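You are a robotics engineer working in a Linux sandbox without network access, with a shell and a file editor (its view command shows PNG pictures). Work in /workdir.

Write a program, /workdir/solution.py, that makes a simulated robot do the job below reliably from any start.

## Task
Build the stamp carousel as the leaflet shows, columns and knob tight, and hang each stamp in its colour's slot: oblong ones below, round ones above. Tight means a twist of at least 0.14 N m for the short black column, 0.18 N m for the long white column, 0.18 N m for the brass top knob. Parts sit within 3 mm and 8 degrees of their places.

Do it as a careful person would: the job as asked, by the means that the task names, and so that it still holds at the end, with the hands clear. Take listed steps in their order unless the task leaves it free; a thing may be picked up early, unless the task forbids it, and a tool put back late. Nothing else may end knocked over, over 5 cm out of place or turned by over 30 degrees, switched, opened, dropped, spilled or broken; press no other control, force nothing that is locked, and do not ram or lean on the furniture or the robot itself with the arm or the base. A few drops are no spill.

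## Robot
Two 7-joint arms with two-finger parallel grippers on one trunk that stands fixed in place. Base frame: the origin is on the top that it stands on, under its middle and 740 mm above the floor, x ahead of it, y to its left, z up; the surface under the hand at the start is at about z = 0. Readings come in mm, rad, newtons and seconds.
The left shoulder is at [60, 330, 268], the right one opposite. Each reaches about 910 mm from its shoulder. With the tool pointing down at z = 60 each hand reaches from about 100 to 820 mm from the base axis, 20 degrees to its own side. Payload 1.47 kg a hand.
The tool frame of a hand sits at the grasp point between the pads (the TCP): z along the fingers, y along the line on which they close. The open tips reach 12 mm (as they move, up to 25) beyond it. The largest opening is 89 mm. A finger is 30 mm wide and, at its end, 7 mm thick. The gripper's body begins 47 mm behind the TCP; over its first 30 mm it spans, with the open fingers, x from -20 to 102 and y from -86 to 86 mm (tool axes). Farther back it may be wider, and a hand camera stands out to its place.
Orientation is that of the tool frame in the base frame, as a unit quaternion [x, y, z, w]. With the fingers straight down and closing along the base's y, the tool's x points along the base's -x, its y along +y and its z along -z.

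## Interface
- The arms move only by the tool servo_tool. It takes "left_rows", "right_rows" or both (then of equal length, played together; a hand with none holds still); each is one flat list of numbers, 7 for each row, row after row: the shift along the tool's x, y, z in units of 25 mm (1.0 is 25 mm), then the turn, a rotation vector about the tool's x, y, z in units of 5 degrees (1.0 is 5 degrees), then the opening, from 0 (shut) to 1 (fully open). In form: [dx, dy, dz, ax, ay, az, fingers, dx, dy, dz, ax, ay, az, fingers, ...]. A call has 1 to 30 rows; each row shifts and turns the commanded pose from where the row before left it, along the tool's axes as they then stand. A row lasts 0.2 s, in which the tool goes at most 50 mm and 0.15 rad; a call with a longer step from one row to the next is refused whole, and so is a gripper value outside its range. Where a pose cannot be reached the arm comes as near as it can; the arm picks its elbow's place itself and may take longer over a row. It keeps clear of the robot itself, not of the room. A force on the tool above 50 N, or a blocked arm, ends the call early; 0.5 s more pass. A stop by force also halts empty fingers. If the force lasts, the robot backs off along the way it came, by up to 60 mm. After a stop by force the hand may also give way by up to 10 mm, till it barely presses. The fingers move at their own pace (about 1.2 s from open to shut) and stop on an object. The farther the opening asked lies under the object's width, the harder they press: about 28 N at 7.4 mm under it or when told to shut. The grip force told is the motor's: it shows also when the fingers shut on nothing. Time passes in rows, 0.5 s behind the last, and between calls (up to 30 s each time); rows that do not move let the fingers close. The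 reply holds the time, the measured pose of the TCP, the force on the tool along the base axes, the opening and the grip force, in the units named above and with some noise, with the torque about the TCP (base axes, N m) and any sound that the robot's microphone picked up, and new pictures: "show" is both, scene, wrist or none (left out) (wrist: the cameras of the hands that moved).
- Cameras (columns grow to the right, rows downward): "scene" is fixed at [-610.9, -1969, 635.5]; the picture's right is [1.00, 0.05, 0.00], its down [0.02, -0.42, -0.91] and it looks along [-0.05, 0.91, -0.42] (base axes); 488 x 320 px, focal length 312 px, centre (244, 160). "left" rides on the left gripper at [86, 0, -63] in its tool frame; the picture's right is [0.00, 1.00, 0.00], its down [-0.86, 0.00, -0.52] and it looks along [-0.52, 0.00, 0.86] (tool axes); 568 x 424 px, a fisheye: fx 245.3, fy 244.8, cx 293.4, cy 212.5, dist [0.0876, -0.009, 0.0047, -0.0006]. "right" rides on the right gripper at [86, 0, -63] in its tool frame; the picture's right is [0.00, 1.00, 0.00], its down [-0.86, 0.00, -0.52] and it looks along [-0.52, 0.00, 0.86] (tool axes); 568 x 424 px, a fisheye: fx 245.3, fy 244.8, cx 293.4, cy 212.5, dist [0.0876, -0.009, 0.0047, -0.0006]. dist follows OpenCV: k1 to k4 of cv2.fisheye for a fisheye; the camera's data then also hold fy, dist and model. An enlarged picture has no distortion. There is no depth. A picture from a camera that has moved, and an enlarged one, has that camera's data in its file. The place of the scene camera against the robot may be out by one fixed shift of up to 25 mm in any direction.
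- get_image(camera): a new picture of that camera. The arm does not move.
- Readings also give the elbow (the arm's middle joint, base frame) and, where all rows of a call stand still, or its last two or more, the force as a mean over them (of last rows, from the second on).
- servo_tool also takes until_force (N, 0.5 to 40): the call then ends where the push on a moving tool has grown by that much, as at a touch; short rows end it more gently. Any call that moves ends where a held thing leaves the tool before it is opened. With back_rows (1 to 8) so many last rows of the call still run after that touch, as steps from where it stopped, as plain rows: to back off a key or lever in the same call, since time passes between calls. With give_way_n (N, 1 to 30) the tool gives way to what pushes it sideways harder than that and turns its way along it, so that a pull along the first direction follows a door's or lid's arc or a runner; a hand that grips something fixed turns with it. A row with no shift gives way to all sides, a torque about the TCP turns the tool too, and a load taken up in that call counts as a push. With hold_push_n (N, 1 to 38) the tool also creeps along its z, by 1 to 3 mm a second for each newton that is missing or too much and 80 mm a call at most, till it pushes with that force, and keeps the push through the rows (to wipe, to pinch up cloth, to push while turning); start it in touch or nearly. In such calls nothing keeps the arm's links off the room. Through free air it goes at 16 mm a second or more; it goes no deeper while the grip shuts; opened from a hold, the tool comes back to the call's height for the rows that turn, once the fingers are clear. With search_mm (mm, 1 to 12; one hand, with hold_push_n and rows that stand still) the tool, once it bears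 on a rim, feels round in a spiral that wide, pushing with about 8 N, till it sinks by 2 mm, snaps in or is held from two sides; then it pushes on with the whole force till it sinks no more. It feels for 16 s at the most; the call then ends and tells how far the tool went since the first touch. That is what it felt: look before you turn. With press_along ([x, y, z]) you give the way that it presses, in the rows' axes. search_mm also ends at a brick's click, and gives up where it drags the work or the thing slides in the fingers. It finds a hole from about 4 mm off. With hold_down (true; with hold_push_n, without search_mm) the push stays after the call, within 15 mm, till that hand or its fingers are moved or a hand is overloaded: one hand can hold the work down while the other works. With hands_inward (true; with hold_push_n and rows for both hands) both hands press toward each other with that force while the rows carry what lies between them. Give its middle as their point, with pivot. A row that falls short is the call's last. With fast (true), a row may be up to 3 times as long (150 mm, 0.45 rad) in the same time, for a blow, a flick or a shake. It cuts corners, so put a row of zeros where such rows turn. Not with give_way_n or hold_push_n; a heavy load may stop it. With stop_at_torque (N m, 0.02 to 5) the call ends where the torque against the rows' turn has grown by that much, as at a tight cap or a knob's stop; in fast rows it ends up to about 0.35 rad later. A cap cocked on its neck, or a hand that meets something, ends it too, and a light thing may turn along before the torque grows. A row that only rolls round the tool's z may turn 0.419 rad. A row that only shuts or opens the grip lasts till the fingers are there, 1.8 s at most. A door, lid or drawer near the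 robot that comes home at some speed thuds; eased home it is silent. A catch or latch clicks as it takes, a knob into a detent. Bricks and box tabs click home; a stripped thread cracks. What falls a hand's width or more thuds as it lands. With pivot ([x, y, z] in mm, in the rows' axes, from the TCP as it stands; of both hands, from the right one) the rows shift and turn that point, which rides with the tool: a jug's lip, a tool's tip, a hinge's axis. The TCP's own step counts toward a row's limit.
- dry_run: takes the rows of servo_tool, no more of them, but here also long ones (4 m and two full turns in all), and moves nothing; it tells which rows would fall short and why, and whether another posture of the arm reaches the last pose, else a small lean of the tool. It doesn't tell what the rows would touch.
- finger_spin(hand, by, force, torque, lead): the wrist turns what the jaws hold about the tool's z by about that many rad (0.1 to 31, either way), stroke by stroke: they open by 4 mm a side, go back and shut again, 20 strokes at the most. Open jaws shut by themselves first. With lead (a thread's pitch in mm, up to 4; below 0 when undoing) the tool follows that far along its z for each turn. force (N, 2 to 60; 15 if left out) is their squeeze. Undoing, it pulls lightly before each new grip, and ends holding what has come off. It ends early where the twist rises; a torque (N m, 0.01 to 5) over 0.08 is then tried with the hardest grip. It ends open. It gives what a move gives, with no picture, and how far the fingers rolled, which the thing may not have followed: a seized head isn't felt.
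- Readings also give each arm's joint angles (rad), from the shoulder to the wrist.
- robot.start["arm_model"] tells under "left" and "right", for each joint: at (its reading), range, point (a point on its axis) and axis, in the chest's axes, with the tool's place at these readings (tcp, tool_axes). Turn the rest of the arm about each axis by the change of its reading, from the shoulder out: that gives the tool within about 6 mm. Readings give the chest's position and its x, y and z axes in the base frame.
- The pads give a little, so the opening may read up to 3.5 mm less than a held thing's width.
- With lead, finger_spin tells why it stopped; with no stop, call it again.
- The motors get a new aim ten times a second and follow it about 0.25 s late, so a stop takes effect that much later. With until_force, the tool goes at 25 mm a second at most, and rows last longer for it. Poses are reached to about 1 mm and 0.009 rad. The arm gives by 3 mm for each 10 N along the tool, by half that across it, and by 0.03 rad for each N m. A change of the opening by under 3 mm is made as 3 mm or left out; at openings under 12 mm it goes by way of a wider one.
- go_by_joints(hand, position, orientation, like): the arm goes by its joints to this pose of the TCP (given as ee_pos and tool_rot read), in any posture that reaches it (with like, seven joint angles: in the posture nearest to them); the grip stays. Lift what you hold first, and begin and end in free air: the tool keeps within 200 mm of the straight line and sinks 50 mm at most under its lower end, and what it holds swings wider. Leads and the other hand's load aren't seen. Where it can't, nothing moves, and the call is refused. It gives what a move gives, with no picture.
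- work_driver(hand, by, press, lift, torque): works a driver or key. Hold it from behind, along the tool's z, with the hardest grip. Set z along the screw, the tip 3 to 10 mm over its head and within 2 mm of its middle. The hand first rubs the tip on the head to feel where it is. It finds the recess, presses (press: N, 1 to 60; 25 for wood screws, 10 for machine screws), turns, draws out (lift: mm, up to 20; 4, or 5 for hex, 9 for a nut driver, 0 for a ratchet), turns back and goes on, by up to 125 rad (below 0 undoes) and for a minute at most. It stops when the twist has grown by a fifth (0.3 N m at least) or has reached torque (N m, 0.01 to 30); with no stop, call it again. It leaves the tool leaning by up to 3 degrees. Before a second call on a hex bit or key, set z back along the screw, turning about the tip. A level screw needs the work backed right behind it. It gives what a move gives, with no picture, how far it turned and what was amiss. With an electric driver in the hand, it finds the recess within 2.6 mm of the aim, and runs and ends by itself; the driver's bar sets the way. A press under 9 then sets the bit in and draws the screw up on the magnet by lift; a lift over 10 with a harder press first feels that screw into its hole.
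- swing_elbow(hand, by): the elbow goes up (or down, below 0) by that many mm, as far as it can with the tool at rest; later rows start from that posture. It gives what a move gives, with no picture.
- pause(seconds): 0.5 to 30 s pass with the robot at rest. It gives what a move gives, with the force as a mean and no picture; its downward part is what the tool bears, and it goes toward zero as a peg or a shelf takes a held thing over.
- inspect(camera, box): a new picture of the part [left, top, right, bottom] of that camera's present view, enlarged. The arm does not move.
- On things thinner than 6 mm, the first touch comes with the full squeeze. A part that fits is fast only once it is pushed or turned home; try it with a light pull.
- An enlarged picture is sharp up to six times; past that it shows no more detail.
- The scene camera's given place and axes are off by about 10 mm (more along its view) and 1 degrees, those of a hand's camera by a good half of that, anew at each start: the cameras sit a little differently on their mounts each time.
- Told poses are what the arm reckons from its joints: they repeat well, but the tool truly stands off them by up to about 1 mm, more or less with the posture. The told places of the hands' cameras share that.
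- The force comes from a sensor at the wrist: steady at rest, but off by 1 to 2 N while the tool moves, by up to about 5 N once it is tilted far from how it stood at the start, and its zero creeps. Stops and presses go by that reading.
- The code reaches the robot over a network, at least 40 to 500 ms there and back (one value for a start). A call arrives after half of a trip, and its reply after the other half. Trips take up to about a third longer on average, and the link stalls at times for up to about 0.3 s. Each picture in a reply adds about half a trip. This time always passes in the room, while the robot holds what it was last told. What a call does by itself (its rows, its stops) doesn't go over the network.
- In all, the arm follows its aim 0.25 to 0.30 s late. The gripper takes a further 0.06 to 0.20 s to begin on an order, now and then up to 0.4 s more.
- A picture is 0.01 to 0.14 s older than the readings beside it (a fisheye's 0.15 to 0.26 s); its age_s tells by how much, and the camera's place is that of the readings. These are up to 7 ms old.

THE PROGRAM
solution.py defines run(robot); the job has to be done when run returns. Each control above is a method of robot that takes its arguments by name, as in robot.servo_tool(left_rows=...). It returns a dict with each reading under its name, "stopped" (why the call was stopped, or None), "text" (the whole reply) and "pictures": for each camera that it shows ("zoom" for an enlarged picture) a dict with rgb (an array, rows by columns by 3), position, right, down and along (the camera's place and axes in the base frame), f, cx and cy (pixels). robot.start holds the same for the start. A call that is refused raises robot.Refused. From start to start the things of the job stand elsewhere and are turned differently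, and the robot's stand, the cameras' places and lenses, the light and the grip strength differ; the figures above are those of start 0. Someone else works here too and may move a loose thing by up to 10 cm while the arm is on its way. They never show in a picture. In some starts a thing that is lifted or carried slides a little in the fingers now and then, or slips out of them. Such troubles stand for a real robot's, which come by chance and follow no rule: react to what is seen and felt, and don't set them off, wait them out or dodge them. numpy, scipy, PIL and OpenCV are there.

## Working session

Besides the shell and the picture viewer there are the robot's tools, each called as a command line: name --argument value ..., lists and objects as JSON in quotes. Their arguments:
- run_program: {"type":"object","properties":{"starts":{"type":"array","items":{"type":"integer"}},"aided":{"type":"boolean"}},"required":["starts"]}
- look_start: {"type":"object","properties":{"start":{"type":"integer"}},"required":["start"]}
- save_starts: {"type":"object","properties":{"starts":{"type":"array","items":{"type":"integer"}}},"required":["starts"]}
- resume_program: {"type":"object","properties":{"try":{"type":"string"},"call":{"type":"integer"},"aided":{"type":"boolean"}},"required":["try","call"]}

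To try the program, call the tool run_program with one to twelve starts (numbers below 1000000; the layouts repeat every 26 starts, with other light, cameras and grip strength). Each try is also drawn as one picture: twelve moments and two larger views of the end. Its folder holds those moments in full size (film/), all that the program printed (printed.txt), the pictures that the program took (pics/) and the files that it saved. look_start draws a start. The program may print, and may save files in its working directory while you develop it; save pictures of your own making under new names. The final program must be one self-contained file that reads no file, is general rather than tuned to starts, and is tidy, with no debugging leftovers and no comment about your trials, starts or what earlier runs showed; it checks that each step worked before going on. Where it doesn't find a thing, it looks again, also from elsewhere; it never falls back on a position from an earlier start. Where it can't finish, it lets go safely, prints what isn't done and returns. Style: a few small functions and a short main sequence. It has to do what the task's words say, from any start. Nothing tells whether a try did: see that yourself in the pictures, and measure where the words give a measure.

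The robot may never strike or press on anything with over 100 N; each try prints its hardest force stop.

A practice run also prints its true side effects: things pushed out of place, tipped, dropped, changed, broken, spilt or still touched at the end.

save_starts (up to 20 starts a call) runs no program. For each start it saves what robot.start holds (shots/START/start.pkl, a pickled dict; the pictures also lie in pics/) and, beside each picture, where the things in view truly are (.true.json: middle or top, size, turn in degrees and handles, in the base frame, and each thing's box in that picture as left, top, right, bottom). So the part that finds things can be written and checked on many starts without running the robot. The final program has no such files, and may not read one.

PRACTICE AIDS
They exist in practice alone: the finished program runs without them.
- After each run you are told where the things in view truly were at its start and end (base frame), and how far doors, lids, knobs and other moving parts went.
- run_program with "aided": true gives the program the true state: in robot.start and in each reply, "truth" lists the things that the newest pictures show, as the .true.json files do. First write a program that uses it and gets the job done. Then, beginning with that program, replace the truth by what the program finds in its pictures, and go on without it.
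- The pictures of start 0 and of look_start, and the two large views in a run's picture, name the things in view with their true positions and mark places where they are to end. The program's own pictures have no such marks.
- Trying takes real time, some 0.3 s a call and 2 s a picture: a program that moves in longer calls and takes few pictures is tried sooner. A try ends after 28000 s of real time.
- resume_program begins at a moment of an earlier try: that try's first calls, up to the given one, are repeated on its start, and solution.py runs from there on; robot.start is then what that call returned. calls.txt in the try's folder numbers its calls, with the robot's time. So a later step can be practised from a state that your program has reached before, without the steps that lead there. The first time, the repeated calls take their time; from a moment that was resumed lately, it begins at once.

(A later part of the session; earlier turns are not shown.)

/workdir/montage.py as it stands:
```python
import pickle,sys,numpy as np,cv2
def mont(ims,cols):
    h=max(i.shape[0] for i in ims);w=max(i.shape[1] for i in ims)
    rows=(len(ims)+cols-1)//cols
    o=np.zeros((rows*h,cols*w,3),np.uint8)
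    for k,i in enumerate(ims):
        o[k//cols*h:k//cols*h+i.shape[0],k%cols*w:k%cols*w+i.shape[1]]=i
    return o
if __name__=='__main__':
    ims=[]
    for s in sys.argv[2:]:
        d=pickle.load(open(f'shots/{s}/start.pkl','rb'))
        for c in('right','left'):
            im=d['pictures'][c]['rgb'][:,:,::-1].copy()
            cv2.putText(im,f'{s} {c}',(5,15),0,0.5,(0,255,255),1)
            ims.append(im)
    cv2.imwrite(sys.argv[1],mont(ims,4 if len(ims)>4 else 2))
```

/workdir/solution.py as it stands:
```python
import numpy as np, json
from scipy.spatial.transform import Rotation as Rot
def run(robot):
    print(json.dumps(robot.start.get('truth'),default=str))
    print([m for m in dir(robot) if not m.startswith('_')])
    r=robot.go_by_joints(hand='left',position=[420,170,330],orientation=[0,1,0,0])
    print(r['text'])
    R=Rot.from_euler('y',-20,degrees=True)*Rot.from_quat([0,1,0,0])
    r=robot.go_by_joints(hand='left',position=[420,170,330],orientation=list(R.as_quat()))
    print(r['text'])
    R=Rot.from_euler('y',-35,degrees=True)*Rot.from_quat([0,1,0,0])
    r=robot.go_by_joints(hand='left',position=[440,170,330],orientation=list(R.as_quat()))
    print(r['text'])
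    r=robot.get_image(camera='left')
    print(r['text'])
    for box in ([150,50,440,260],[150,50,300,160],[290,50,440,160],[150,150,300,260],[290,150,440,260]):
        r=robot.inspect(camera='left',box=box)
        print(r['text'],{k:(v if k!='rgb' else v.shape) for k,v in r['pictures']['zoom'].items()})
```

run_program --starts '[1]' --aided true

```text
start 1: the program ran to its end; ended at 6 s after 9 calls; force stops 0; side effects: none; picture: runs/003_start1/film.png
truly, at the start (base frame, mm): large slotted disc middle [295.0, 473.0, 8.0], turned -118.0 degrees; red oblong stamp middle [123.0, -36.0, 33.0], turned -24.0 degrees; orange oblong stamp middle [442.0, 75.0, 33.0], turned 100.0 degrees; yellow oblong stamp middle [260.0, -85.0, 33.0], turned -120.0 degrees; green oblong stamp middle [491.0, -315.0, 33.0], turned 133.0 degrees; teal oblong stamp middle [370.0, -65.0, 33.0], turned -118.0 degrees; blue oblong stamp middle [447.0, -44.0, 33.0], turned 38.0 degrees; purple oblong stamp middle [143.0, -253.0, 33.0], turned -85.0 degrees; black oblong stamp middle [280.0, -206.0, 33.0], turned 23.0 degrees; small slotted disc middle [613.0, 575.0, 8.0], turned -93.0 degrees; red round stamp middle [310.0, -11.0, 33.0], turned 13.0 degrees; white round stamp middle [464.0, 11.0, 33.0], turned 73.0 degrees; green round stamp middle [149.0, -193.0, 33.0], turned -128.0 degrees; yellow round stamp middle [341.0, -339.0, 33.0], turned 155.0 degrees; blue round stamp middle [208.0, 232.0, 33.0], turned -107.0 degrees; black round stamp middle [260.0, -360.0, 33.0], turned 3.0 degrees
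truly, at the end (base frame, mm): large slotted disc middle [295.0, 473.0, 8.0], turned -118.0 degrees; red oblong stamp middle [123.0, -36.0, 33.0], turned -24.0 degrees; orange oblong stamp middle [442.0, 75.0, 33.0], turned 100.0 degrees; yellow oblong stamp middle [260.0, -85.0, 33.0], turned -120.0 degrees; green oblong stamp middle [491.0, -315.0, 33.0], turned 133.0 degrees; teal oblong stamp middle [370.0, -65.0, 33.0], turned -118.0 degrees; blue oblong stamp middle [447.0, -44.0, 33.0], turned 38.0 degrees; purple oblong stamp middle [143.0, -253.0, 33.0], turned -85.0 degrees; black oblong stamp middle [280.0, -206.0, 33.0], turned 23.0 degrees; small slotted disc middle [613.0, 575.0, 8.0], turned -93.0 degrees; red round stamp middle [310.0, -11.0, 33.0], turned 13.0 degrees; white round stamp middle [464.0, 11.0, 33.0], turned 73.0 degrees; green round stamp middle [149.0, -193.0, 33.0], turned -128.0 degrees; yellow round stamp middle [341.0, -339.0, 33.0], turned 155.0 degrees; blue round stamp middle [208.0, 232.0, 33.0], turned -107.0 degrees; black round stamp middle [260.0, -360.0, 33.0], turned 3.0 degrees
8
right_gripper_force: 0.0
right_joint angles: [0.36, -0.03, 0.082, 1.923, 0.003, 1.246, -2.7]
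right_elbow: [99.1, -311.0, 562.1]
chest position: [0.1, -0.0, 268.0]
chest axes: [[1.0, 0.0, 0.0], [0.0, 1.0, 0.0], [0.0, 0.0, 1.0]]
head pan, tilt: [0.138, 1.08]
t: 5.0
left_ee_pos: [439.5, 170.0, 330.0]
left_tool_rot: [0.0, 0.954, -0.001, 0.301]
left_contact_force: [0.1, -0.1, 0.6]
left_ft_torque: [0.02, 0.07, 0.01]
left_grip_width: 88.8
left_gripper_force: 0.0
left_joint angles: [0.796, -0.639, -0.23, 2.501, -0.635, 0.824, -2.232]
left_elbow: [-24.9, 433.9, 534.0]
right_ee_pos: [484.0, -128.4, 280.1]
right_tool_rot: [0.001, 1.0, 0.0, 0.001]
right_contact_force: [0.1, -0.2, 0.0]
right_ft_torque: [0.03, 0.02, 0.0]
right_grip_width: 88.8
right_gripper_force: 0.1
right_joint angles: [0.36, -0.03, 0.082, 1.923, 0.003, 1.246, -2.698]
right_elbow: [99.1, -311.0, 562.1]
chest position: [0.1, -0.0, 268.0]
chest axes: [[1.0, 0.0, 0.0], [0.0, 1.0, 0.0], [0.0, 0.0, 1.0]]
head pan, tilt: [0.138, 1.08]
taken
1.56 times; it has an f, cx and cy of its own {'position': array([333.8, 169.7, 331.4]), 'right': array([-1.0e-04,  1.0e+00, -3.4e-03]), 'down': array([0.4048, 0.0032, 0.9144]), 'along': array([ 0.9144, -0.0013, -0.4048]), 'f': 383.2, 'cx': 280.0, 'cy': 402.3, 'age_s': 0.217, 'rgb': (568, 568, 3)}
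3.04 times; it has an f, cx and cy of its own {'position': array([333.8, 169.7, 331.4]), 'right': array([-1.0e-04,  1.0e+00, -3.5e-03]), 'down': array([0.4048, 0.0033, 0.9144]), 'along': array([ 0.9144, -0.0013, -0.4048]), 'f': 745.7, 'cx': 545.1, 'cy': 674.3, 'age_s': 0.241, 'rgb': (568, 568, 3)}
3.02 times; it has an f, cx and cy of its own {'position': array([333.8, 169.8, 331.4]), 'right': array([-1.0e-04,  1.0e+00, -3.6e-03]), 'down': array([0.4049, 0.0034, 0.9144]), 'along': array([ 0.9144, -0.0013, -0.4049]), 'f': 741.0, 'cx': 11.3, 'cy': 673.2, 'age_s': 0.222, 'rgb': (568, 568, 3)}
3.41 times; it has an f, cx and cy of its own {'position': array([333.8, 169.8, 331.4]), 'right': array([-1.0e-04,  1.0e+00, -3.6e-03]), 'down': array([0.4049, 0.0034, 0.9144]), 'along': array([ 0.9144, -0.0014, -0.4049]), 'f': 837.0, 'cx': 544.8, 'cy': 313.1, 'age_s': 0.245, 'rgb': (568, 568, 3)}
3.39 times; it has an f, cx and cy of its own {'position': array([333.8, 169.7, 331.4]), 'right': array([-1.0e-04,  1.0e+00, -3.6e-03]), 'down': array([0.4049, 0.0034, 0.9143]), 'along': array([ 0.9143, -0.0014, -0.4049]), 'f': 832.2, 'cx': 11.5, 'cy': 313.0, 'age_s': 0.236, 'rgb': (568, 568, 3)}
```

```bash
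cd /workdir; ls runs/003_start1 runs/003_start1/*/; head -c 3500 runs/003_start1/printed.txt; cat runs/003_start1/calls.txt
```

```text
runs/003_start1:
calls.txt
film
film.png
pics
printed.txt
solution.py

runs/003_start1/film/:
00_0s.png
01_0s.png
02_0s.png
03_5s.png
04_5s.png
05_5s.png
06_5s.png
07_5s.png
08_5s.png
09_6s.png
10_6s.png
11_6s.png

runs/003_start1/pics/:
000_left.json
000_left.png
000_right.json
000_right.png
000_scene.json
000_scene.png
005_left.json
005_left.png
006_zoom.json
006_zoom.png
007_zoom.json
007_zoom.png
008_zoom.json
008_zoom.png
009_zoom.json
009_zoom.png
010_zoom.json
010_zoom.png
[{"name": "large slotted disc", "centre": [295.0, 473.0, 8.0], "size": [183.0, 183.0, 16.0], "yaw": -118.0, "tilt": 0, "foot_top_z": [0.0, 16.0]}, {"name": "red oblong stamp", "centre": [123.0, -36.0, 33.0], "size": [42.0, 22.0, 65.0], "yaw": -24.0, "tilt": 0, "foot_top_z": [0.0, 65.0]}, {"name": "orange oblong stamp", "centre": [442.0, 75.0, 33.0], "size": [42.0, 22.0, 65.0], "yaw": 100.0, "tilt": 0, "foot_top_z": [0.0, 65.0]}, {"name": "yellow oblong stamp", "centre": [260.0, -85.0, 33.0], "size": [42.0, 22.0, 65.0], "yaw": -120.0, "tilt": 0, "foot_top_z": [0.0, 65.0]}, {"name": "green oblong stamp", "centre": [491.0, -315.0, 33.0], "size": [42.0, 22.0, 65.0], "yaw": 133.0, "tilt": 0, "foot_top_z": [0.0, 65.0]}, {"name": "teal oblong stamp", "centre": [370.0, -65.0, 33.0], "size": [42.0, 22.0, 65.0], "yaw": -118.0, "tilt": 0, "foot_top_z": [0.0, 65.0]}, {"name": "blue oblong stamp", "centre": [447.0, -44.0, 33.0], "size": [42.0, 22.0, 65.0], "yaw": 38.0, "tilt": 0, "foot_top_z": [0.0, 65.0]}, {"name": "purple oblong stamp", "centre": [143.0, -253.0, 33.0], "size": [42.0, 22.0, 65.0], "yaw": -85.0, "tilt": 0, "foot_top_z": [0.0, 65.0]}, {"name": "black oblong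 stamp", "centre": [280.0, -206.0, 33.0], "size": [42.0, 22.0, 65.0], "yaw": 23.0, "tilt": 0, "foot_top_z": [0.0, 65.0]}, {"name": "small slotted disc", "centre": [613.0, 575.0, 8.0], "size": [133.0, 134.0, 16.0], "yaw": -93.0, "tilt": 0, "foot_top_z": [0.0, 16.0]}, {"name": "red round stamp", "centre": [310.0, -11.0, 33.0], "size": [27.0, 27.0, 65.0], "yaw": 13.0, "tilt": 0, "foot_top_z": [0.0, 65.0]}, {"name": "white round stamp", "centre": [464.0, 11.0, 33.0], "size": [27.0, 27.0, 65.0], "yaw": 73.0, "tilt": 0, "foot_top_z": [0.0, 65.0]}, {"name": "green round stamp", "centre": [149.0, -193.0, 33.0], "size": [27.0, 27.0, 65.0], "yaw": -128.0, "tilt": 0, "foot_top_z": [0.0, 65.0]}, {"name": "yellow round stamp", "centre": [341.0, -339.0, 33.0], "size": [27.0, 27.0, 65.0], "yaw": 155.0, "tilt": 0, "foot_top_z": [0.0, 65.0]}, {"name": "blue round stamp", "centre": [208.0, 232.0, 33.0], "size": [27.0, 27.0, 65.0], "yaw": -107.0, "tilt": 0, "foot_top_z": [0.0, 65.0]}, {"name": "black round stamp", "centre": [260.0, -360.0, 33.0], "size": [27.0, 27.0, 65.0], "yaw": 3.0, "tilt": 0, "foot_top_z": [0.0, 65.0]}]
['Refused', 'start']
t: 1.9
left_ee_pos: [419.6, 170.8, 329.9]
left_tool_rot: [0.0, 1.0, 0.0, 0.001]
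left_contact_force: [-0.1, 0.2, -0.1]
left_ft_torque: [-0.03, -0.01, 0.0]
left_grip_width: 88.8
left_gripper_force: 0.1
left_joint angles: [0.848, -0.314, -0.363, 2.046, -0.112, 1.391, -2.62]
left_elbow: [45.0, 375.0, 561.9]
right_ee_pos: [484.1, -128.4, 280.1]
right_tool_rot: [0.001, 1.0, 0.0, 0.001]
right_contact_force: [-0.2, -0.1, -0.1]
right_ft_torque: [0.02, -0.03, 0.0]
right_grip_width: 88.8
right_gripper_force: 0.0
right_joint angles: [0.36, -0.03, 0.082, 1.923, 0.003, 1.246, -2.698]
right_elbow: [99.1, -311.0, 562.1]
chest position: [0.1, -0.0, 268.0]
chest axes: [[1.0, 0.0, 0.0], [0.0, 1.0, 0.0], [0.0, 0.0, 1.0]]
head pan, tilt: [0.138, 1.08]
t: 3.9
left_ee_pos: [420.0, 169.9, 330.1]
left_tool_rot: [-0.001, 0.985, -0.001, 0.171]
left_contact_force: [-0.3, 0.0, 0.3]
left_ft_torque: [0.0, -0.03, 0.0]
left_grip_width: 88.8
left_gripper_force: 0.1
left_joint angles: [0.826, -0.555, -0.255, 2.335, -0.367, 1.077, -2.421]
left_elbow: [-4.9, 421.0, 543.9]
right_ee_pos: [484.1, -128.5, 280.1]
right_tool_rot: [0.001, 1.0, 0.0, 0.001]
right_contact_force: [0.0, -0.1, -0.1]
right_ft_1 1.9 s go_by_joints
2 3.9 s go_by_joints
3 5.0 s go_by_joints
4 5.1 s get_image
5 5.2 s inspect
6 5.2 s inspect
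7 5.3 s inspect
8 5.4 s inspect
9 5.5 s inspect
```

View /workdir/runs/003_start1/film.png

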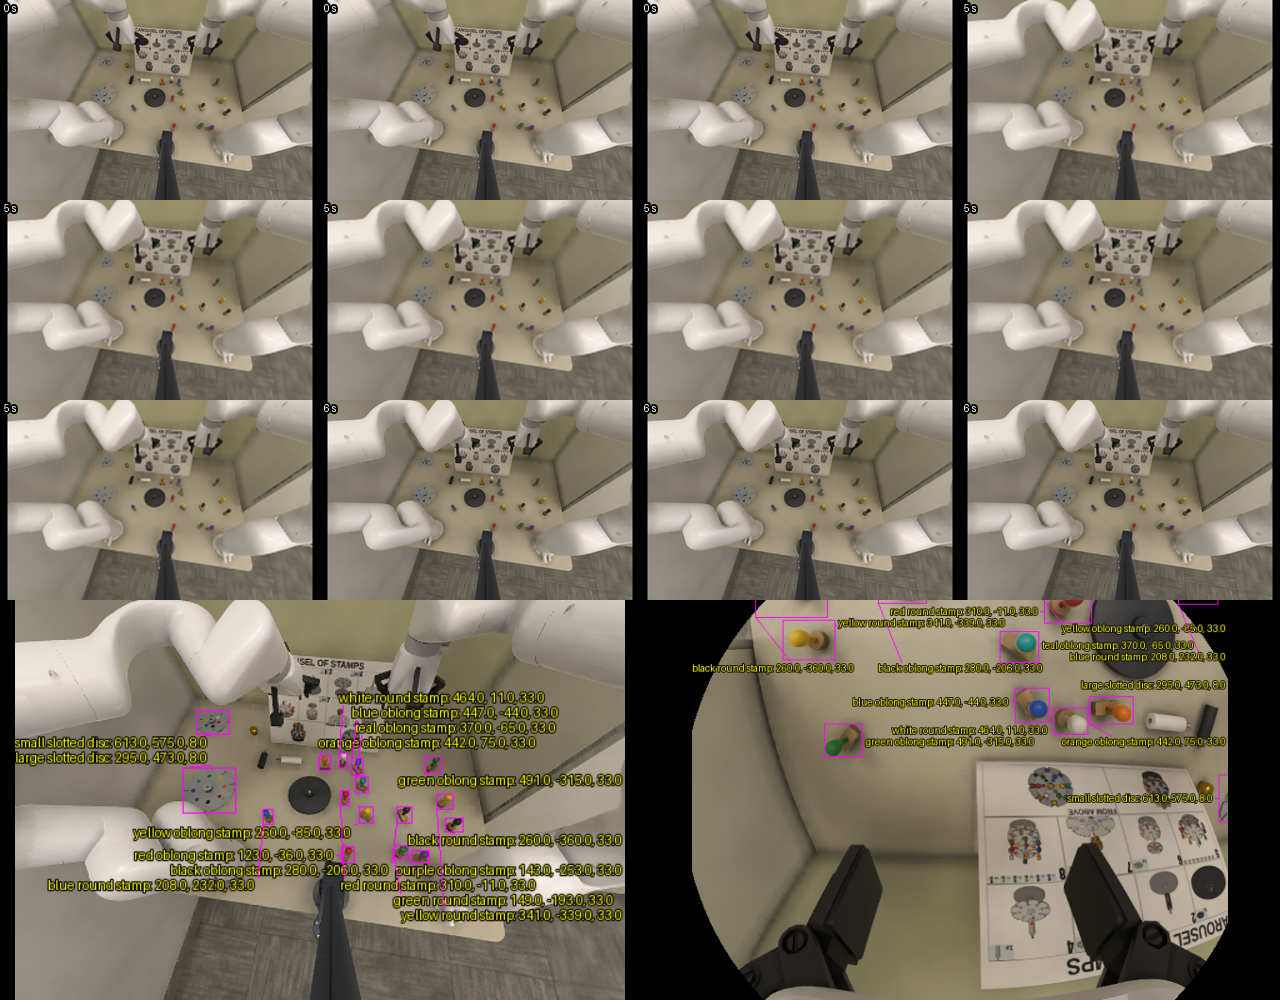

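```bash
cd /workdir; python3 - <<'E'
import cv2,numpy as np
from montage import mont
p='runs/003_start1/pics/'
ims=[cv2.rotate(cv2.imread(p+f),cv2.ROTATE_180) for f in ['005_left.png','006_zoom.png','010_zoom.png','009_zoom.png','008_zoom.png','007_zoom.png']]
cv2.imwrite('v/leaf.png',mont(ims,2))
E
```

```text
(no output)
```

View /workdir/v/leaf.png

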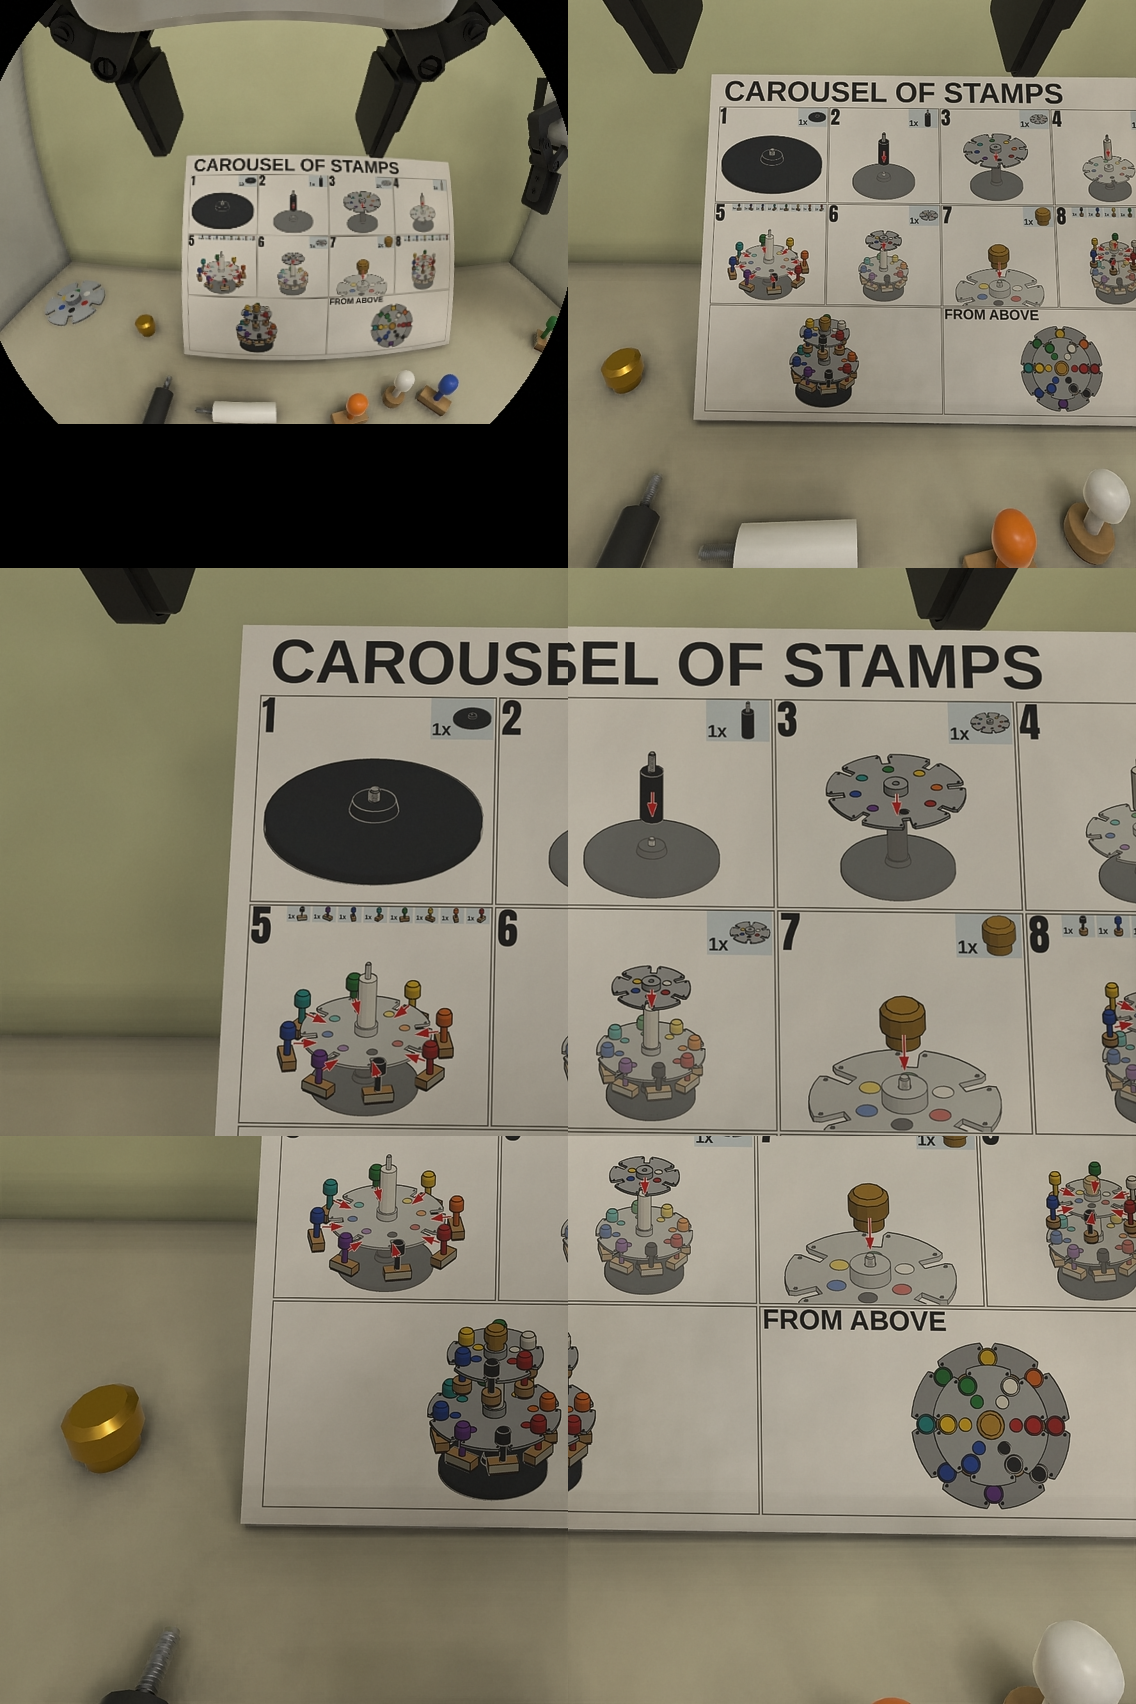

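```bash
cd /workdir; cat > lib0.py <<'E'
import numpy as np, json, time, pickle, cv2
from scipy.spatial.transform import Rotation as Rot
def down(yaw_deg, tilt_deg=0):
    a=np.radians(yaw_deg)
    x=np.array([np.cos(a),np.sin(a),0]); z=np.array([0,0,-1.]); y=np.cross(z,x)
    return np.stack([x,y,z],1)@Rot.from_euler('y',tilt_deg,degrees=True).as_matrix()
class B:
    def __init__(s,robot):
        s.r=robot; s.last=robot.start; s.open={h:robot.start[h+'_grip_width']/88.8 for h in('left','right')}; s.log=[]
        s.open={h:min(1,max(0,v)) for h,v in s.open.items()}
    def call(s,name,**k):
        t=time.time()
        r=getattr(s.r,name)(**k)
        if 'left_ee_pos' in r: s.last=r
        if r.get('pictures'):
            s.log.append({**{a:b for a,b in s.last.items() if a not in('pictures','text','truth','arm_model')},'pictures':r['pictures'],'truth':r.get('truth')})
        return r
    def pose(s,h):
        return np.array(s.last[h+'_ee_pos']),Rot.from_quat(s.last[h+'_tool_rot']).as_matrix()
    def rows(s,h,p,R,o,step=40,rs=0.14):
        p0,R0=s.pose(h); p=np.array(p,float)
        if R is None: R=R0
        w=Rot.from_matrix(R0.T@R).as_rotvec()
        n=int(max(1,np.ceil(np.linalg.norm(p-p0)/step),np.ceil(np.linalg.norm(w)/rs)))
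        rows=[]
        for k in range(n):
            Rk=R0@Rot.from_rotvec(w*k/n).as_matrix()
            rows.append([*(Rk.T@(p-p0)/n/25),*(np.degrees(w)/n/5),o])
        return rows
    def go(s,h,p,R=None,o=None,step=40,**k):
        if o is not None: s.open[h]=o
        rows=s.rows(h,p,R,s.open[h],step)
        for i in range(0,len(rows),30):
            r=s.call('servo_tool',**{h+'_rows':[float(v) for x in rows[i:i+30] for v in x]},**k)
            if r['stopped']: break
        s.say(h,'go %s'%np.round(p,1),r)
        return r
    def grip(s,h,o):
        s.open[h]=o
        r=s.call('servo_tool',**{h+'_rows':[0,0,0,0,0,0,o]}); s.say(h,'grip',r); return r
    def joints(s,h,p,R,**k):
        r=s.call('go_by_joints',hand=h,position=[float(v) for v in p],orientation=[float(v) for v in Rot.from_matrix(R).as_quat()],**k); s.say(h,'joints %s'%np.round(p,1),r); return r
    def say(s,h,what,r):
        extra=[l for l in r['text'].split('\n') if not l.startswith(('left_','right_','t:','chest','head'))]
        print(f"{r['t']:.1f} {h} {what}: p{r[h+'_ee_pos']} q{r[h+'_tool_rot']} F{r[h+'_contact_force']} T{r[h+'_ft_torque']} w{r[h+'_grip_width']} g{r[h+'_gripper_force']} j{r[h+'_joint angles']}",r['stopped'] or '',*extra)
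    def pic(s,h): return s.call('get_image',camera=h)['pictures'][h]
    def zoom(s,h,box): return s.call('inspect',camera=h,box=[int(b) for b in box])['pictures']['zoom']
    def zoom_at(s,h,P,half):
        p,R=s.pose(h)
        c=p+R@[86,0,-63]; A=np.array([[0,1,0],[-.856,0,-.517],[-.517,0,.856]])@R.T
        v=A@(np.array(P)-c); th=np.arctan2(np.hypot(v[0],v[1]),v[2]); r=th*(1+.0876*th**2-.009*th**4)
        u=np.array([293.4,212.5])+245*r*v[:2]/np.hypot(v[0],v[1])
        return s.zoom(h,[max(0,u[0]-half),max(0,u[1]-half),min(568,u[0]+half),min(424,u[1]+half)])
    def save(s,name='log.pkl'): pickle.dump(s.log,open(name,'wb'))
E
cat > cam.py <<'E'
import numpy as np, json, cv2
def load(path):
    d=json.load(open(path.replace('.png','.json'))); d={k:(np.array(v) if isinstance(v,list) else v) for k,v in d.items()}
    d['rgb']=cv2.imread(path)[:,:,::-1].copy(); return d
def axes(p): return np.array([p['right'],p['down'],p['along']],float)
def project(p,P):
    v=(np.atleast_2d(P)-p['position'])@axes(p).T
    if 'dist' in p:
        r=np.hypot(v[:,0],v[:,1])+1e-9; th=np.arctan2(r,v[:,2]); k=p['dist']
        d=th*(1+k[0]*th**2+k[1]*th**4+k[2]*th**6+k[3]*th**8)/r
    else: d=1/v[:,2]
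    return np.stack([p['cx']+p['f']*d*v[:,0],p['cy']+p.get('fy',p['f'])*d*v[:,1]],1)
def ray(p,uv):
    uv=np.atleast_2d(uv).astype(float)
    x=(uv[:,0]-p['cx'])/p['f']; y=(uv[:,1]-p['cy'])/p.get('fy',p['f'])
    if 'dist' in p:
        rd=np.hypot(x,y)+1e-9; th=rd.copy(); k=p['dist']
        for _ in range(20): th=rd/(1+k[0]*th**2+k[1]*th**4+k[2]*th**6+k[3]*th**8)
        v=np.stack([x/rd*np.sin(th),y/rd*np.sin(th),np.cos(th)],1)
    else:
        v=np.stack([x,y,np.ones_like(x)],1); v/=np.linalg.norm(v,axis=1)[:,None]
    return v@axes(p)
def onplane(p,uv,z):
    d=ray(p,uv); return p['position']+d*((z-p['position'][2])/d[:,2])[:,None]
E
python3 - <<'E'
import sys; sys.path.insert(0,'/workdir')
from cam import *
p=load('/workdir/shots/1/pics/000_left.png')
for n,uv,z in [('base',(211,87),25),('white',(270,167),12),('black',(336,158),12),('knob',(365,228),15),('large',(441,83),16),('leaf',(327,209),0),('leaf',(124,208),0)]: print(n,onplane(p,uv,z).round())
E
cat > body.py <<'E'
def run(robot):
    b=B(robot)
    t=time.time()
    try:
        L='left'
        b.go('right',[400,-350,330],down(180))
        def look(P,yaw,dist=130,halves=(100,48),tilt=0):
            R=down(yaw,tilt); P=np.array(P,float)
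            al=R@np.array([-.517,0,.856])
            c=P-al*dist
            p=c-R@[86,0,-63]
            b.go(L,[*b.pose(L)[0][:2],200]); b.go(L,[p[0],p[1],200],R); b.go(L,p,R)
            b.pic(L)
            for h in halves: b.zoom_at(L,P,h)
        look([322,150,20],180,dist=200)
        look([455,180,12],180,dist=200,halves=(70,))
        look([445,280,12],180,dist=200,halves=(70,))
        look([295,473,8],120,dist=200,halves=(130,48))
        look([613,575,8],160,dist=200,halves=(110,48))
        look([208,232,33],110,dist=180,halves=(60,))
        look([442,75,33],160,dist=180,halves=(60,))
    finally:
        b.save(); print(time.time()-t)
E
cat lib0.py body.py > solution.py
```

```text
base [[320. 120.  25.]]
white [[453. 201.  12.]]
black [[437. 310.  12.]]
knob [[574. 378.  15.]]
large [[302. 471.  16.]]
leaf [[541. 303.   0.]]
leaf [[ 538. -119.   -0.]]
```

run_program --starts '[1]'

```text
start 1: the program ran to its end; ended at 33 s after 39 calls; force stops 0; side effects: none; picture: runs/004_start1/film.png
truly, at the start (base frame, mm): large slotted disc middle [295.0, 473.0, 8.0], turned -118.0 degrees; red oblong stamp middle [123.0, -36.0, 33.0], turned -24.0 degrees; orange oblong stamp middle [442.0, 75.0, 33.0], turned 100.0 degrees; yellow oblong stamp middle [260.0, -85.0, 33.0], turned -120.0 degrees; green oblong stamp middle [491.0, -315.0, 33.0], turned 133.0 degrees; teal oblong stamp middle [370.0, -65.0, 33.0], turned -118.0 degrees; blue oblong stamp middle [447.0, -44.0, 33.0], turned 38.0 degrees; purple oblong stamp middle [143.0, -253.0, 33.0], turned -85.0 degrees; black oblong stamp middle [280.0, -206.0, 33.0], turned 23.0 degrees; small slotted disc middle [613.0, 575.0, 8.0], turned -93.0 degrees; red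 round stamp middle [310.0, -11.0, 33.0], turned 13.0 degrees; white round stamp middle [464.0, 11.0, 33.0], turned 73.0 degrees; green round stamp middle [149.0, -193.0, 33.0], turned -128.0 degrees; yellow round stamp middle [341.0, -339.0, 33.0], turned 155.0 degrees; blue round stamp middle [208.0, 232.0, 33.0], turned -107.0 degrees; black round stamp middle [260.0, -360.0, 33.0], turned 3.0 degrees
truly, at the end (base frame, mm): large slotted disc middle [295.0, 473.0, 8.0], turned -118.0 degrees; red oblong stamp middle [123.0, -36.0, 33.0], turned -24.0 degrees; orange oblong stamp middle [442.0, 75.0, 33.0], turned 100.0 degrees; yellow oblong stamp middle [260.0, -85.0, 33.0], turned -120.0 degrees; green oblong stamp middle [491.0, -315.0, 33.0], turned 133.0 degrees; teal oblong stamp middle [370.0, -65.0, 33.0], turned -118.0 degrees; blue oblong stamp middle [447.0, -44.0, 33.0], turned 38.0 degrees; purple oblong stamp middle [143.0, -253.0, 33.0], turned -85.0 degrees; black oblong stamp middle [280.0, -206.0, 33.0], turned 23.0 degrees; small slotted disc middle [613.0, 575.0, 8.0], turned -93.0 degrees; red round stamp middle [310.0, -11.0, 33.0], turned 13.0 degrees; white round stamp middle [464.0, 11.0, 33.0], turned 73.0 degrees; green round stamp middle [149.0, -193.0, 33.0], turned -128.0 degrees; yellow round stamp middle [341.0, -339.0, 33.0], turned 155.0 degrees; blue round stamp middle [208.0, 232.0, 33.0], turned -107.0 degrees; black round stamp middle [260.0, -360.0, 33.0], turned 3.0 degrees
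1] w88.8 g0.0 j[1.513, -2.023, -0.763, 2.515, -1.159, 2.396, -3.065]  left joints allow a turn about the tool's z of: [0.0, -6.283]
22.7 left go [596.6 581.  200. ]: p[352.5, 454.2, 200.1] q[0.362, 0.932, -0.001, -0.005] F[-0.1, 0.2, -0.3] T[-0.03, -0.02, 0.01] w88.8 g0.1 j[1.602, -2.019, -0.773, 2.407, -1.271, 2.433, -3.063]  left hand out of reach, approached as far as the arm can: row 2 (row 2: joint 2, 7 at its end (1 is at the shoulder); short by 40.0 mm and 0.052 rad) left joints allow a turn about the tool's z of: [0.0, -6.283]
23.5 left go [596.6 581.  116.2]: p[362.1, 458.6, 198.1] q[0.349, 0.937, 0.002, -0.007] F[-0.1, -0.3, 0.0] T[0.05, -0.01, 0.0] w88.8 g0.0 j[1.621, -2.019, -0.78, 2.386, -1.311, 2.44, -3.058]  left hand out of reach, approached as far as the arm can: row 1 (row 1: joint 2, 7 at its end (1 is at the shoulder); short by 25.0 mm and 0.035 rad) left joints allow a turn about the tool's z of: [0.0, -6.283]
24.6 left go [362.1 458.6 200. ]: p[362.0, 458.3, 200.2] q[0.35, 0.937, 0.003, -0.006] F[0.1, 0.0, -0.1] T[0.01, 0.01, 0.01] w88.8 g0.1 j[1.623, -2.012, -0.777, 2.382, -1.304, 2.44, -3.056]  left joints allow a turn about the tool's z of: [0.0, -6.283]
26.7 left go [205.6 238.6 200. ]: p[206.0, 238.7, 200.3] q[0.573, 0.82, -0.001, 0.003] F[0.2, 0.1, -0.1] T[-0.01, 0.03, 0.0] w88.8 g0.1 j[1.817, -1.742, -0.682, 2.827, -0.749, 1.976, -2.759]  left joints allow a turn about the tool's z of: [0.524, -0.175]
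28.6 left go [205.6 238.6 124.1]: p[206.0, 238.6, 123.6] q[0.572, 0.82, -0.001, -0.003] F[-0.2, -0.2, 0.0] T[0.03, -0.04, 0.01] w88.8 g0.0 j[1.646, -1.887, -0.988, 3.011, -1.021, 1.958, -2.829]  left joints allow a turn about the tool's z of: [0.175, -0.524]
29.8 left go [206.  238.6 200. ]: p[206.4, 238.8, 200.3] q[0.572, 0.82, -0.001, -0.002] F[-0.4, -0.1, -0.1] T[0.01, -0.06, 0.0] w88.8 g0.0 j[1.826, -1.74, -0.689, 2.822, -0.749, 1.981, -2.752]  left joints allow a turn about the tool's z of: [0.524, -0.175]
32.1 left go [435.4  77.4 200. ]: p[433.8, 76.0, 199.6] q[0.177, 0.984, 0.001, -0.001] F[0.2, -0.2, -0.1] T[0.02, 0.02, 0.01] w88.8 g0.1 j[2.393, -1.154, -1.297, 2.058, -1.075, 1.604, -2.122]  left joints allow a turn about the tool's z of: [1.047, -5.76]
33.2 left go [435.4  77.4 124.1]: p[436.4, 77.1, 124.1] q[0.173, 0.985, 0.001, 0.0] F[-0.1, -0.1, -0.2] T[0.01, -0.01, 0.01] w88.8 g0.1 j[2.389, -1.223, -1.445, 2.15, -1.213, 1.484, -2.086]  left joints allow a turn about the tool's z of: [1.047, -5.76]
23.875813722610474
```

```bash
cd /workdir; cat runs/004_start1/printed.txt | cut -c1-330 | head -20; python3 - <<'E'
import cv2,numpy as np,glob
from montage import mont
fs=sorted(glob.glob('runs/004_start1/pics/*.png'))[3:]
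print(fs)
ims=[cv2.imread(f) for f in fs]
for i,f in zip(ims,fs): cv2.putText(i,f.split('/')[-1],(5,15),0,0.5,(0,255,255),1)
cv2.imwrite('v/a.png',mont(ims[:10],4))
cv2.imwrite('v/b.png',mont(ims[10:],4))
E
```

```text
2.0 right go [ 400 -350  330]: p[400.1, -350.3, 329.3] q[0.0, 1.0, 0.002, 0.001] F[0.2, -0.1, -0.2] T[0.01, 0.04, 0.0] w88.8 g0.0 j[0.326, -0.497, -0.298, 2.196, -0.14, 1.424, -3.06]  right joints allow a turn about the tool's z of: [6.283, 0.0]
3.4 left go [395.1 241.6 200. ]: p[394.4, 241.7, 199.2] q[0.0, 1.0, 0.0, 0.0] F[0.1, 0.1, -0.1] T[0.0, 0.01, 0.01] w88.8 g0.1 j[0.609, -0.41, -0.326, 2.508, -0.15, 1.031, -2.756]  left joints allow a turn about the tool's z of: [1.047, -6.283]
4.9 left go [304.6 150.  200. ]: p[305.0, 150.0, 200.2] q[0.0, 1.0, 0.001, 0.002] F[-0.2, -0.2, -0.1] T[0.03, -0.03, 0.01] w88.8 g0.0 j[0.733, -0.557, -0.089, 2.63, -0.058, 1.066, -2.456]  left joints allow a turn about the tool's z of: [1.745, -6.283]
5.9 left go [304.6 150.  128.2]: p[304.8, 149.6, 128.2] q[0.0, 1.0, 0.001, -0.001] F[-0.1, 0.2, -0.5] T[-0.04, -0.03, 0.01] w88.8 g0.1 j[0.737, -0.424, -0.106, 2.759, -0.061, 0.808, -2.459]  left joints allow a turn about the tool's z of: [1.396, -6.283]
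7.2 left go [304.8 149.6 200. ]: p[304.3, 149.9, 200.4] q[0.0, 1.0, -0.001, 0.002] F[-0.1, -0.1, 0.0] T[0.01, -0.02, 0.0] w88.8 g0.0 j[0.738, -0.56, -0.094, 2.632, -0.058, 1.065, -2.456]  left joints allow a turn about the tool's z of: [1.745, -6.283]
9.4 left go [437.6 180.  200. ]: p[437.2, 180.2, 199.0] q[0.0, 1.0, -0.001, -0.004] F[0.2, 0.0, 0.0] T[0.0, 0.02, 0.01] w88.8 g0.1 j[0.674, -0.182, -0.284, 2.314, -0.056, 1.007, -2.719]  left joints allow a turn about the tool's z of: [0.349, -5.76]
11.3 left go [437.6 180.  120.2]: p[438.3, 180.2, 121.0] q[0.0, 1.0, 0.002, -0.002] F[0.0, 0.2, -0.2] T[-0.02, 0.0, 0.0] w88.8 g0.2 j[0.668, -0.045, -0.29, 2.424, -0.023, 0.764, -2.747]  left joints allow a turn about the tool's z of: [0.175, -5.76]
12.4 left go [438.3 180.2 200. ]: p[437.2, 181.3, 198.6] q[0.0, 1.0, 0.001, 0.001] F[-0.1, -0.2, -0.5] T[0.03, 0.0, -0.01] w88.8 g0.1 j[0.66, -0.187, -0.271, 2.321, -0.061, 1.0, -2.716]  left joints allow a turn about the tool's z of: [0.349, -5.76]
14.5 left go [427.6 280.  200. ]: p[428.9, 279.0, 200.5] q[0.001, 1.0, 0.002, 0.0] F[-0.1, 0.0, -0.2] T[0.01, -0.01, 0.0] w88.8 g0.1 j[0.548, -0.319, -0.386, 2.424, -0.141, 1.019, -2.887]  left joints allow a turn about the tool's z of: [0.175, -6.283]
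15.7 left go [427.6 280.  120.2]: p[427.6, 279.2, 120.5] q[0.0, 1.0, -0.003, -0.002] F[0.0, 0.1, -0.2] T[-0.02, 0.02, 0.0] w88.8 g0.1 j[0.559, -0.173, -0.426, 2.55, -0.096, 0.756, -2.934]  left joints allow a turn about the tool's z of: [0.175, -6.109]
16.9 left go [427.6 279.2 200. ]: p[426.8, 279.1, 199.7] q[0.001, 1.0, -0.003, -0.001] F[0.1, 0.2, -0.3] T[-0.03, 0.01, 0.0] w88.8 g0.1 j[0.545, -0.325, -0.384, 2.431, -0.134, 1.018, -2.894]  left joints allow a turn about the tool's z of: [0.175, -6.283]
19.8 left go [286.3 488.1 200. ]: p[317.7, 438.6, 201.3] q[0.388, 0.922, -0.001, 0.0] F[0.1, -0.2, -0.2] T[0.02, 0.0, 0.01] w88.8 g0.0 j[1.515, -2.019, -0.759, 2.512, -1.155, 2.396, -3.063]  left hand out of reach, approached as far as the arm can: row 7 (row 7: joint 2, 7 at its end (1 is at the shoulder); short by 28.0 mm and 
20.6 left go [286.3 488.1 116.2]: p[317.7, 438.6, 201.3] q[0.388, 0.922, -0.001, 0.0] F[0.0, -0.1, -0.1] T[0.01, -0.01, 0.01] w88.8 g0.0 j[1.515, -2.019, -0.761, 2.512, -1.155, 2.396, -3.063]  left hand out of reach, approached as far as the arm can: row 1 (row 1: joint 2, 7 at its end (1 is at the shoulder); short by 34.0 mm an
21.6 left go [317.7 438.6 200. ]: p[317.7, 438.6, 200.2] q[0.388, 0.922, -0.001, 0.0] F[0.1, -0.1, -0.3] T[0.02, 0.01, 0.01] w88.8 g0.0 j[1.513, -2.023, -0.763, 2.515, -1.159, 2.396, -3.065]  left joints allow a turn about the tool's z of: [0.0, -6.283]
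22.7 left go [596.6 581.  200. ]: p[352.5, 454.2, 200.1] q[0.362, 0.932, -0.001, -0.005] F[-0.1, 0.2, -0.3] T[-0.03, -0.02, 0.01] w88.8 g0.1 j[1.602, -2.019, -0.773, 2.407, -1.271, 2.433, -3.063]  left hand out of reach, approached as far as the arm can: row 2 (row 2: joint 2, 7 at its end (1 is at the shoulder); short by 40.0 m
23.5 left go [596.6 581.  116.2]: p[362.1, 458.6, 198.1] q[0.349, 0.937, 0.002, -0.007] F[-0.1, -0.3, 0.0] T[0.05, -0.01, 0.0] w88.8 g0.0 j[1.621, -2.019, -0.78, 2.386, -1.311, 2.44, -3.058]  left hand out of reach, approached as far as the arm can: row 1 (row 1: joint 2, 7 at its end (1 is at the shoulder); short by 25.0 mm and
24.6 left go [362.1 458.6 200. ]: p[362.0, 458.3, 200.2] q[0.35, 0.937, 0.003, -0.006] F[0.1, 0.0, -0.1] T[0.01, 0.01, 0.01] w88.8 g0.1 j[1.623, -2.012, -0.777, 2.382, -1.304, 2.44, -3.056]  left joints allow a turn about the tool's z of: [0.0, -6.283]
26.7 left go [205.6 238.6 200. ]: p[206.0, 238.7, 200.3] q[0.573, 0.82, -0.001, 0.003] F[0.2, 0.1, -0.1] T[-0.01, 0.03, 0.0] w88.8 g0.1 j[1.817, -1.742, -0.682, 2.827, -0.749, 1.976, -2.759]  left joints allow a turn about the tool's z of: [0.524, -0.175]
28.6 left go [205.6 238.6 124.1]: p[206.0, 238.6, 123.6] q[0.572, 0.82, -0.001, -0.003] F[-0.2, -0.2, 0.0] T[0.03, -0.04, 0.01] w88.8 g0.0 j[1.646, -1.887, -0.988, 3.011, -1.021, 1.958, -2.829]  left joints allow a turn about the tool's z of: [0.175, -0.524]
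29.8 left go [206.  238.6 200. ]: p[206.4, 238.8, 200.3] q[0.572, 0.82, -0.001, -0.002] F[-0.4, -0.1, -0.1] T[0.01, -0.06, 0.0] w88.8 g0.0 j[1.826, -1.74, -0.689, 2.822, -0.749, 1.981, -2.752]  left joints allow a turn about the tool's z of: [0.524, -0.175]
['runs/004_start1/pics/006_left.png', 'runs/004_start1/pics/007_zoom.png', 'runs/004_start1/pics/008_zoom.png', 'runs/004_start1/pics/013_left.png', 'runs/004_start1/pics/014_zoom.png', 'runs/004_start1/pics/018_left.png', 'runs/004_start1/pics/019_zoom.png', 'runs/004_start1/pics/024_left.png', 'runs/004_start1/pics/025_zoom.png', 'runs/004_start1/pics/026_zoom.png', 'runs/004_start1/pics/031_left.png', 'runs/004_start1/pics/032_zoom.png', 'runs/004_start1/pics/033_zoom.png', 'runs/004_start1/pics/038_left.png', 'runs/004_start1/pics/039_zoom.png', 'runs/004_start1/pics/043_left.png', 'runs/004_start1/pics/044_zoom.png']
```

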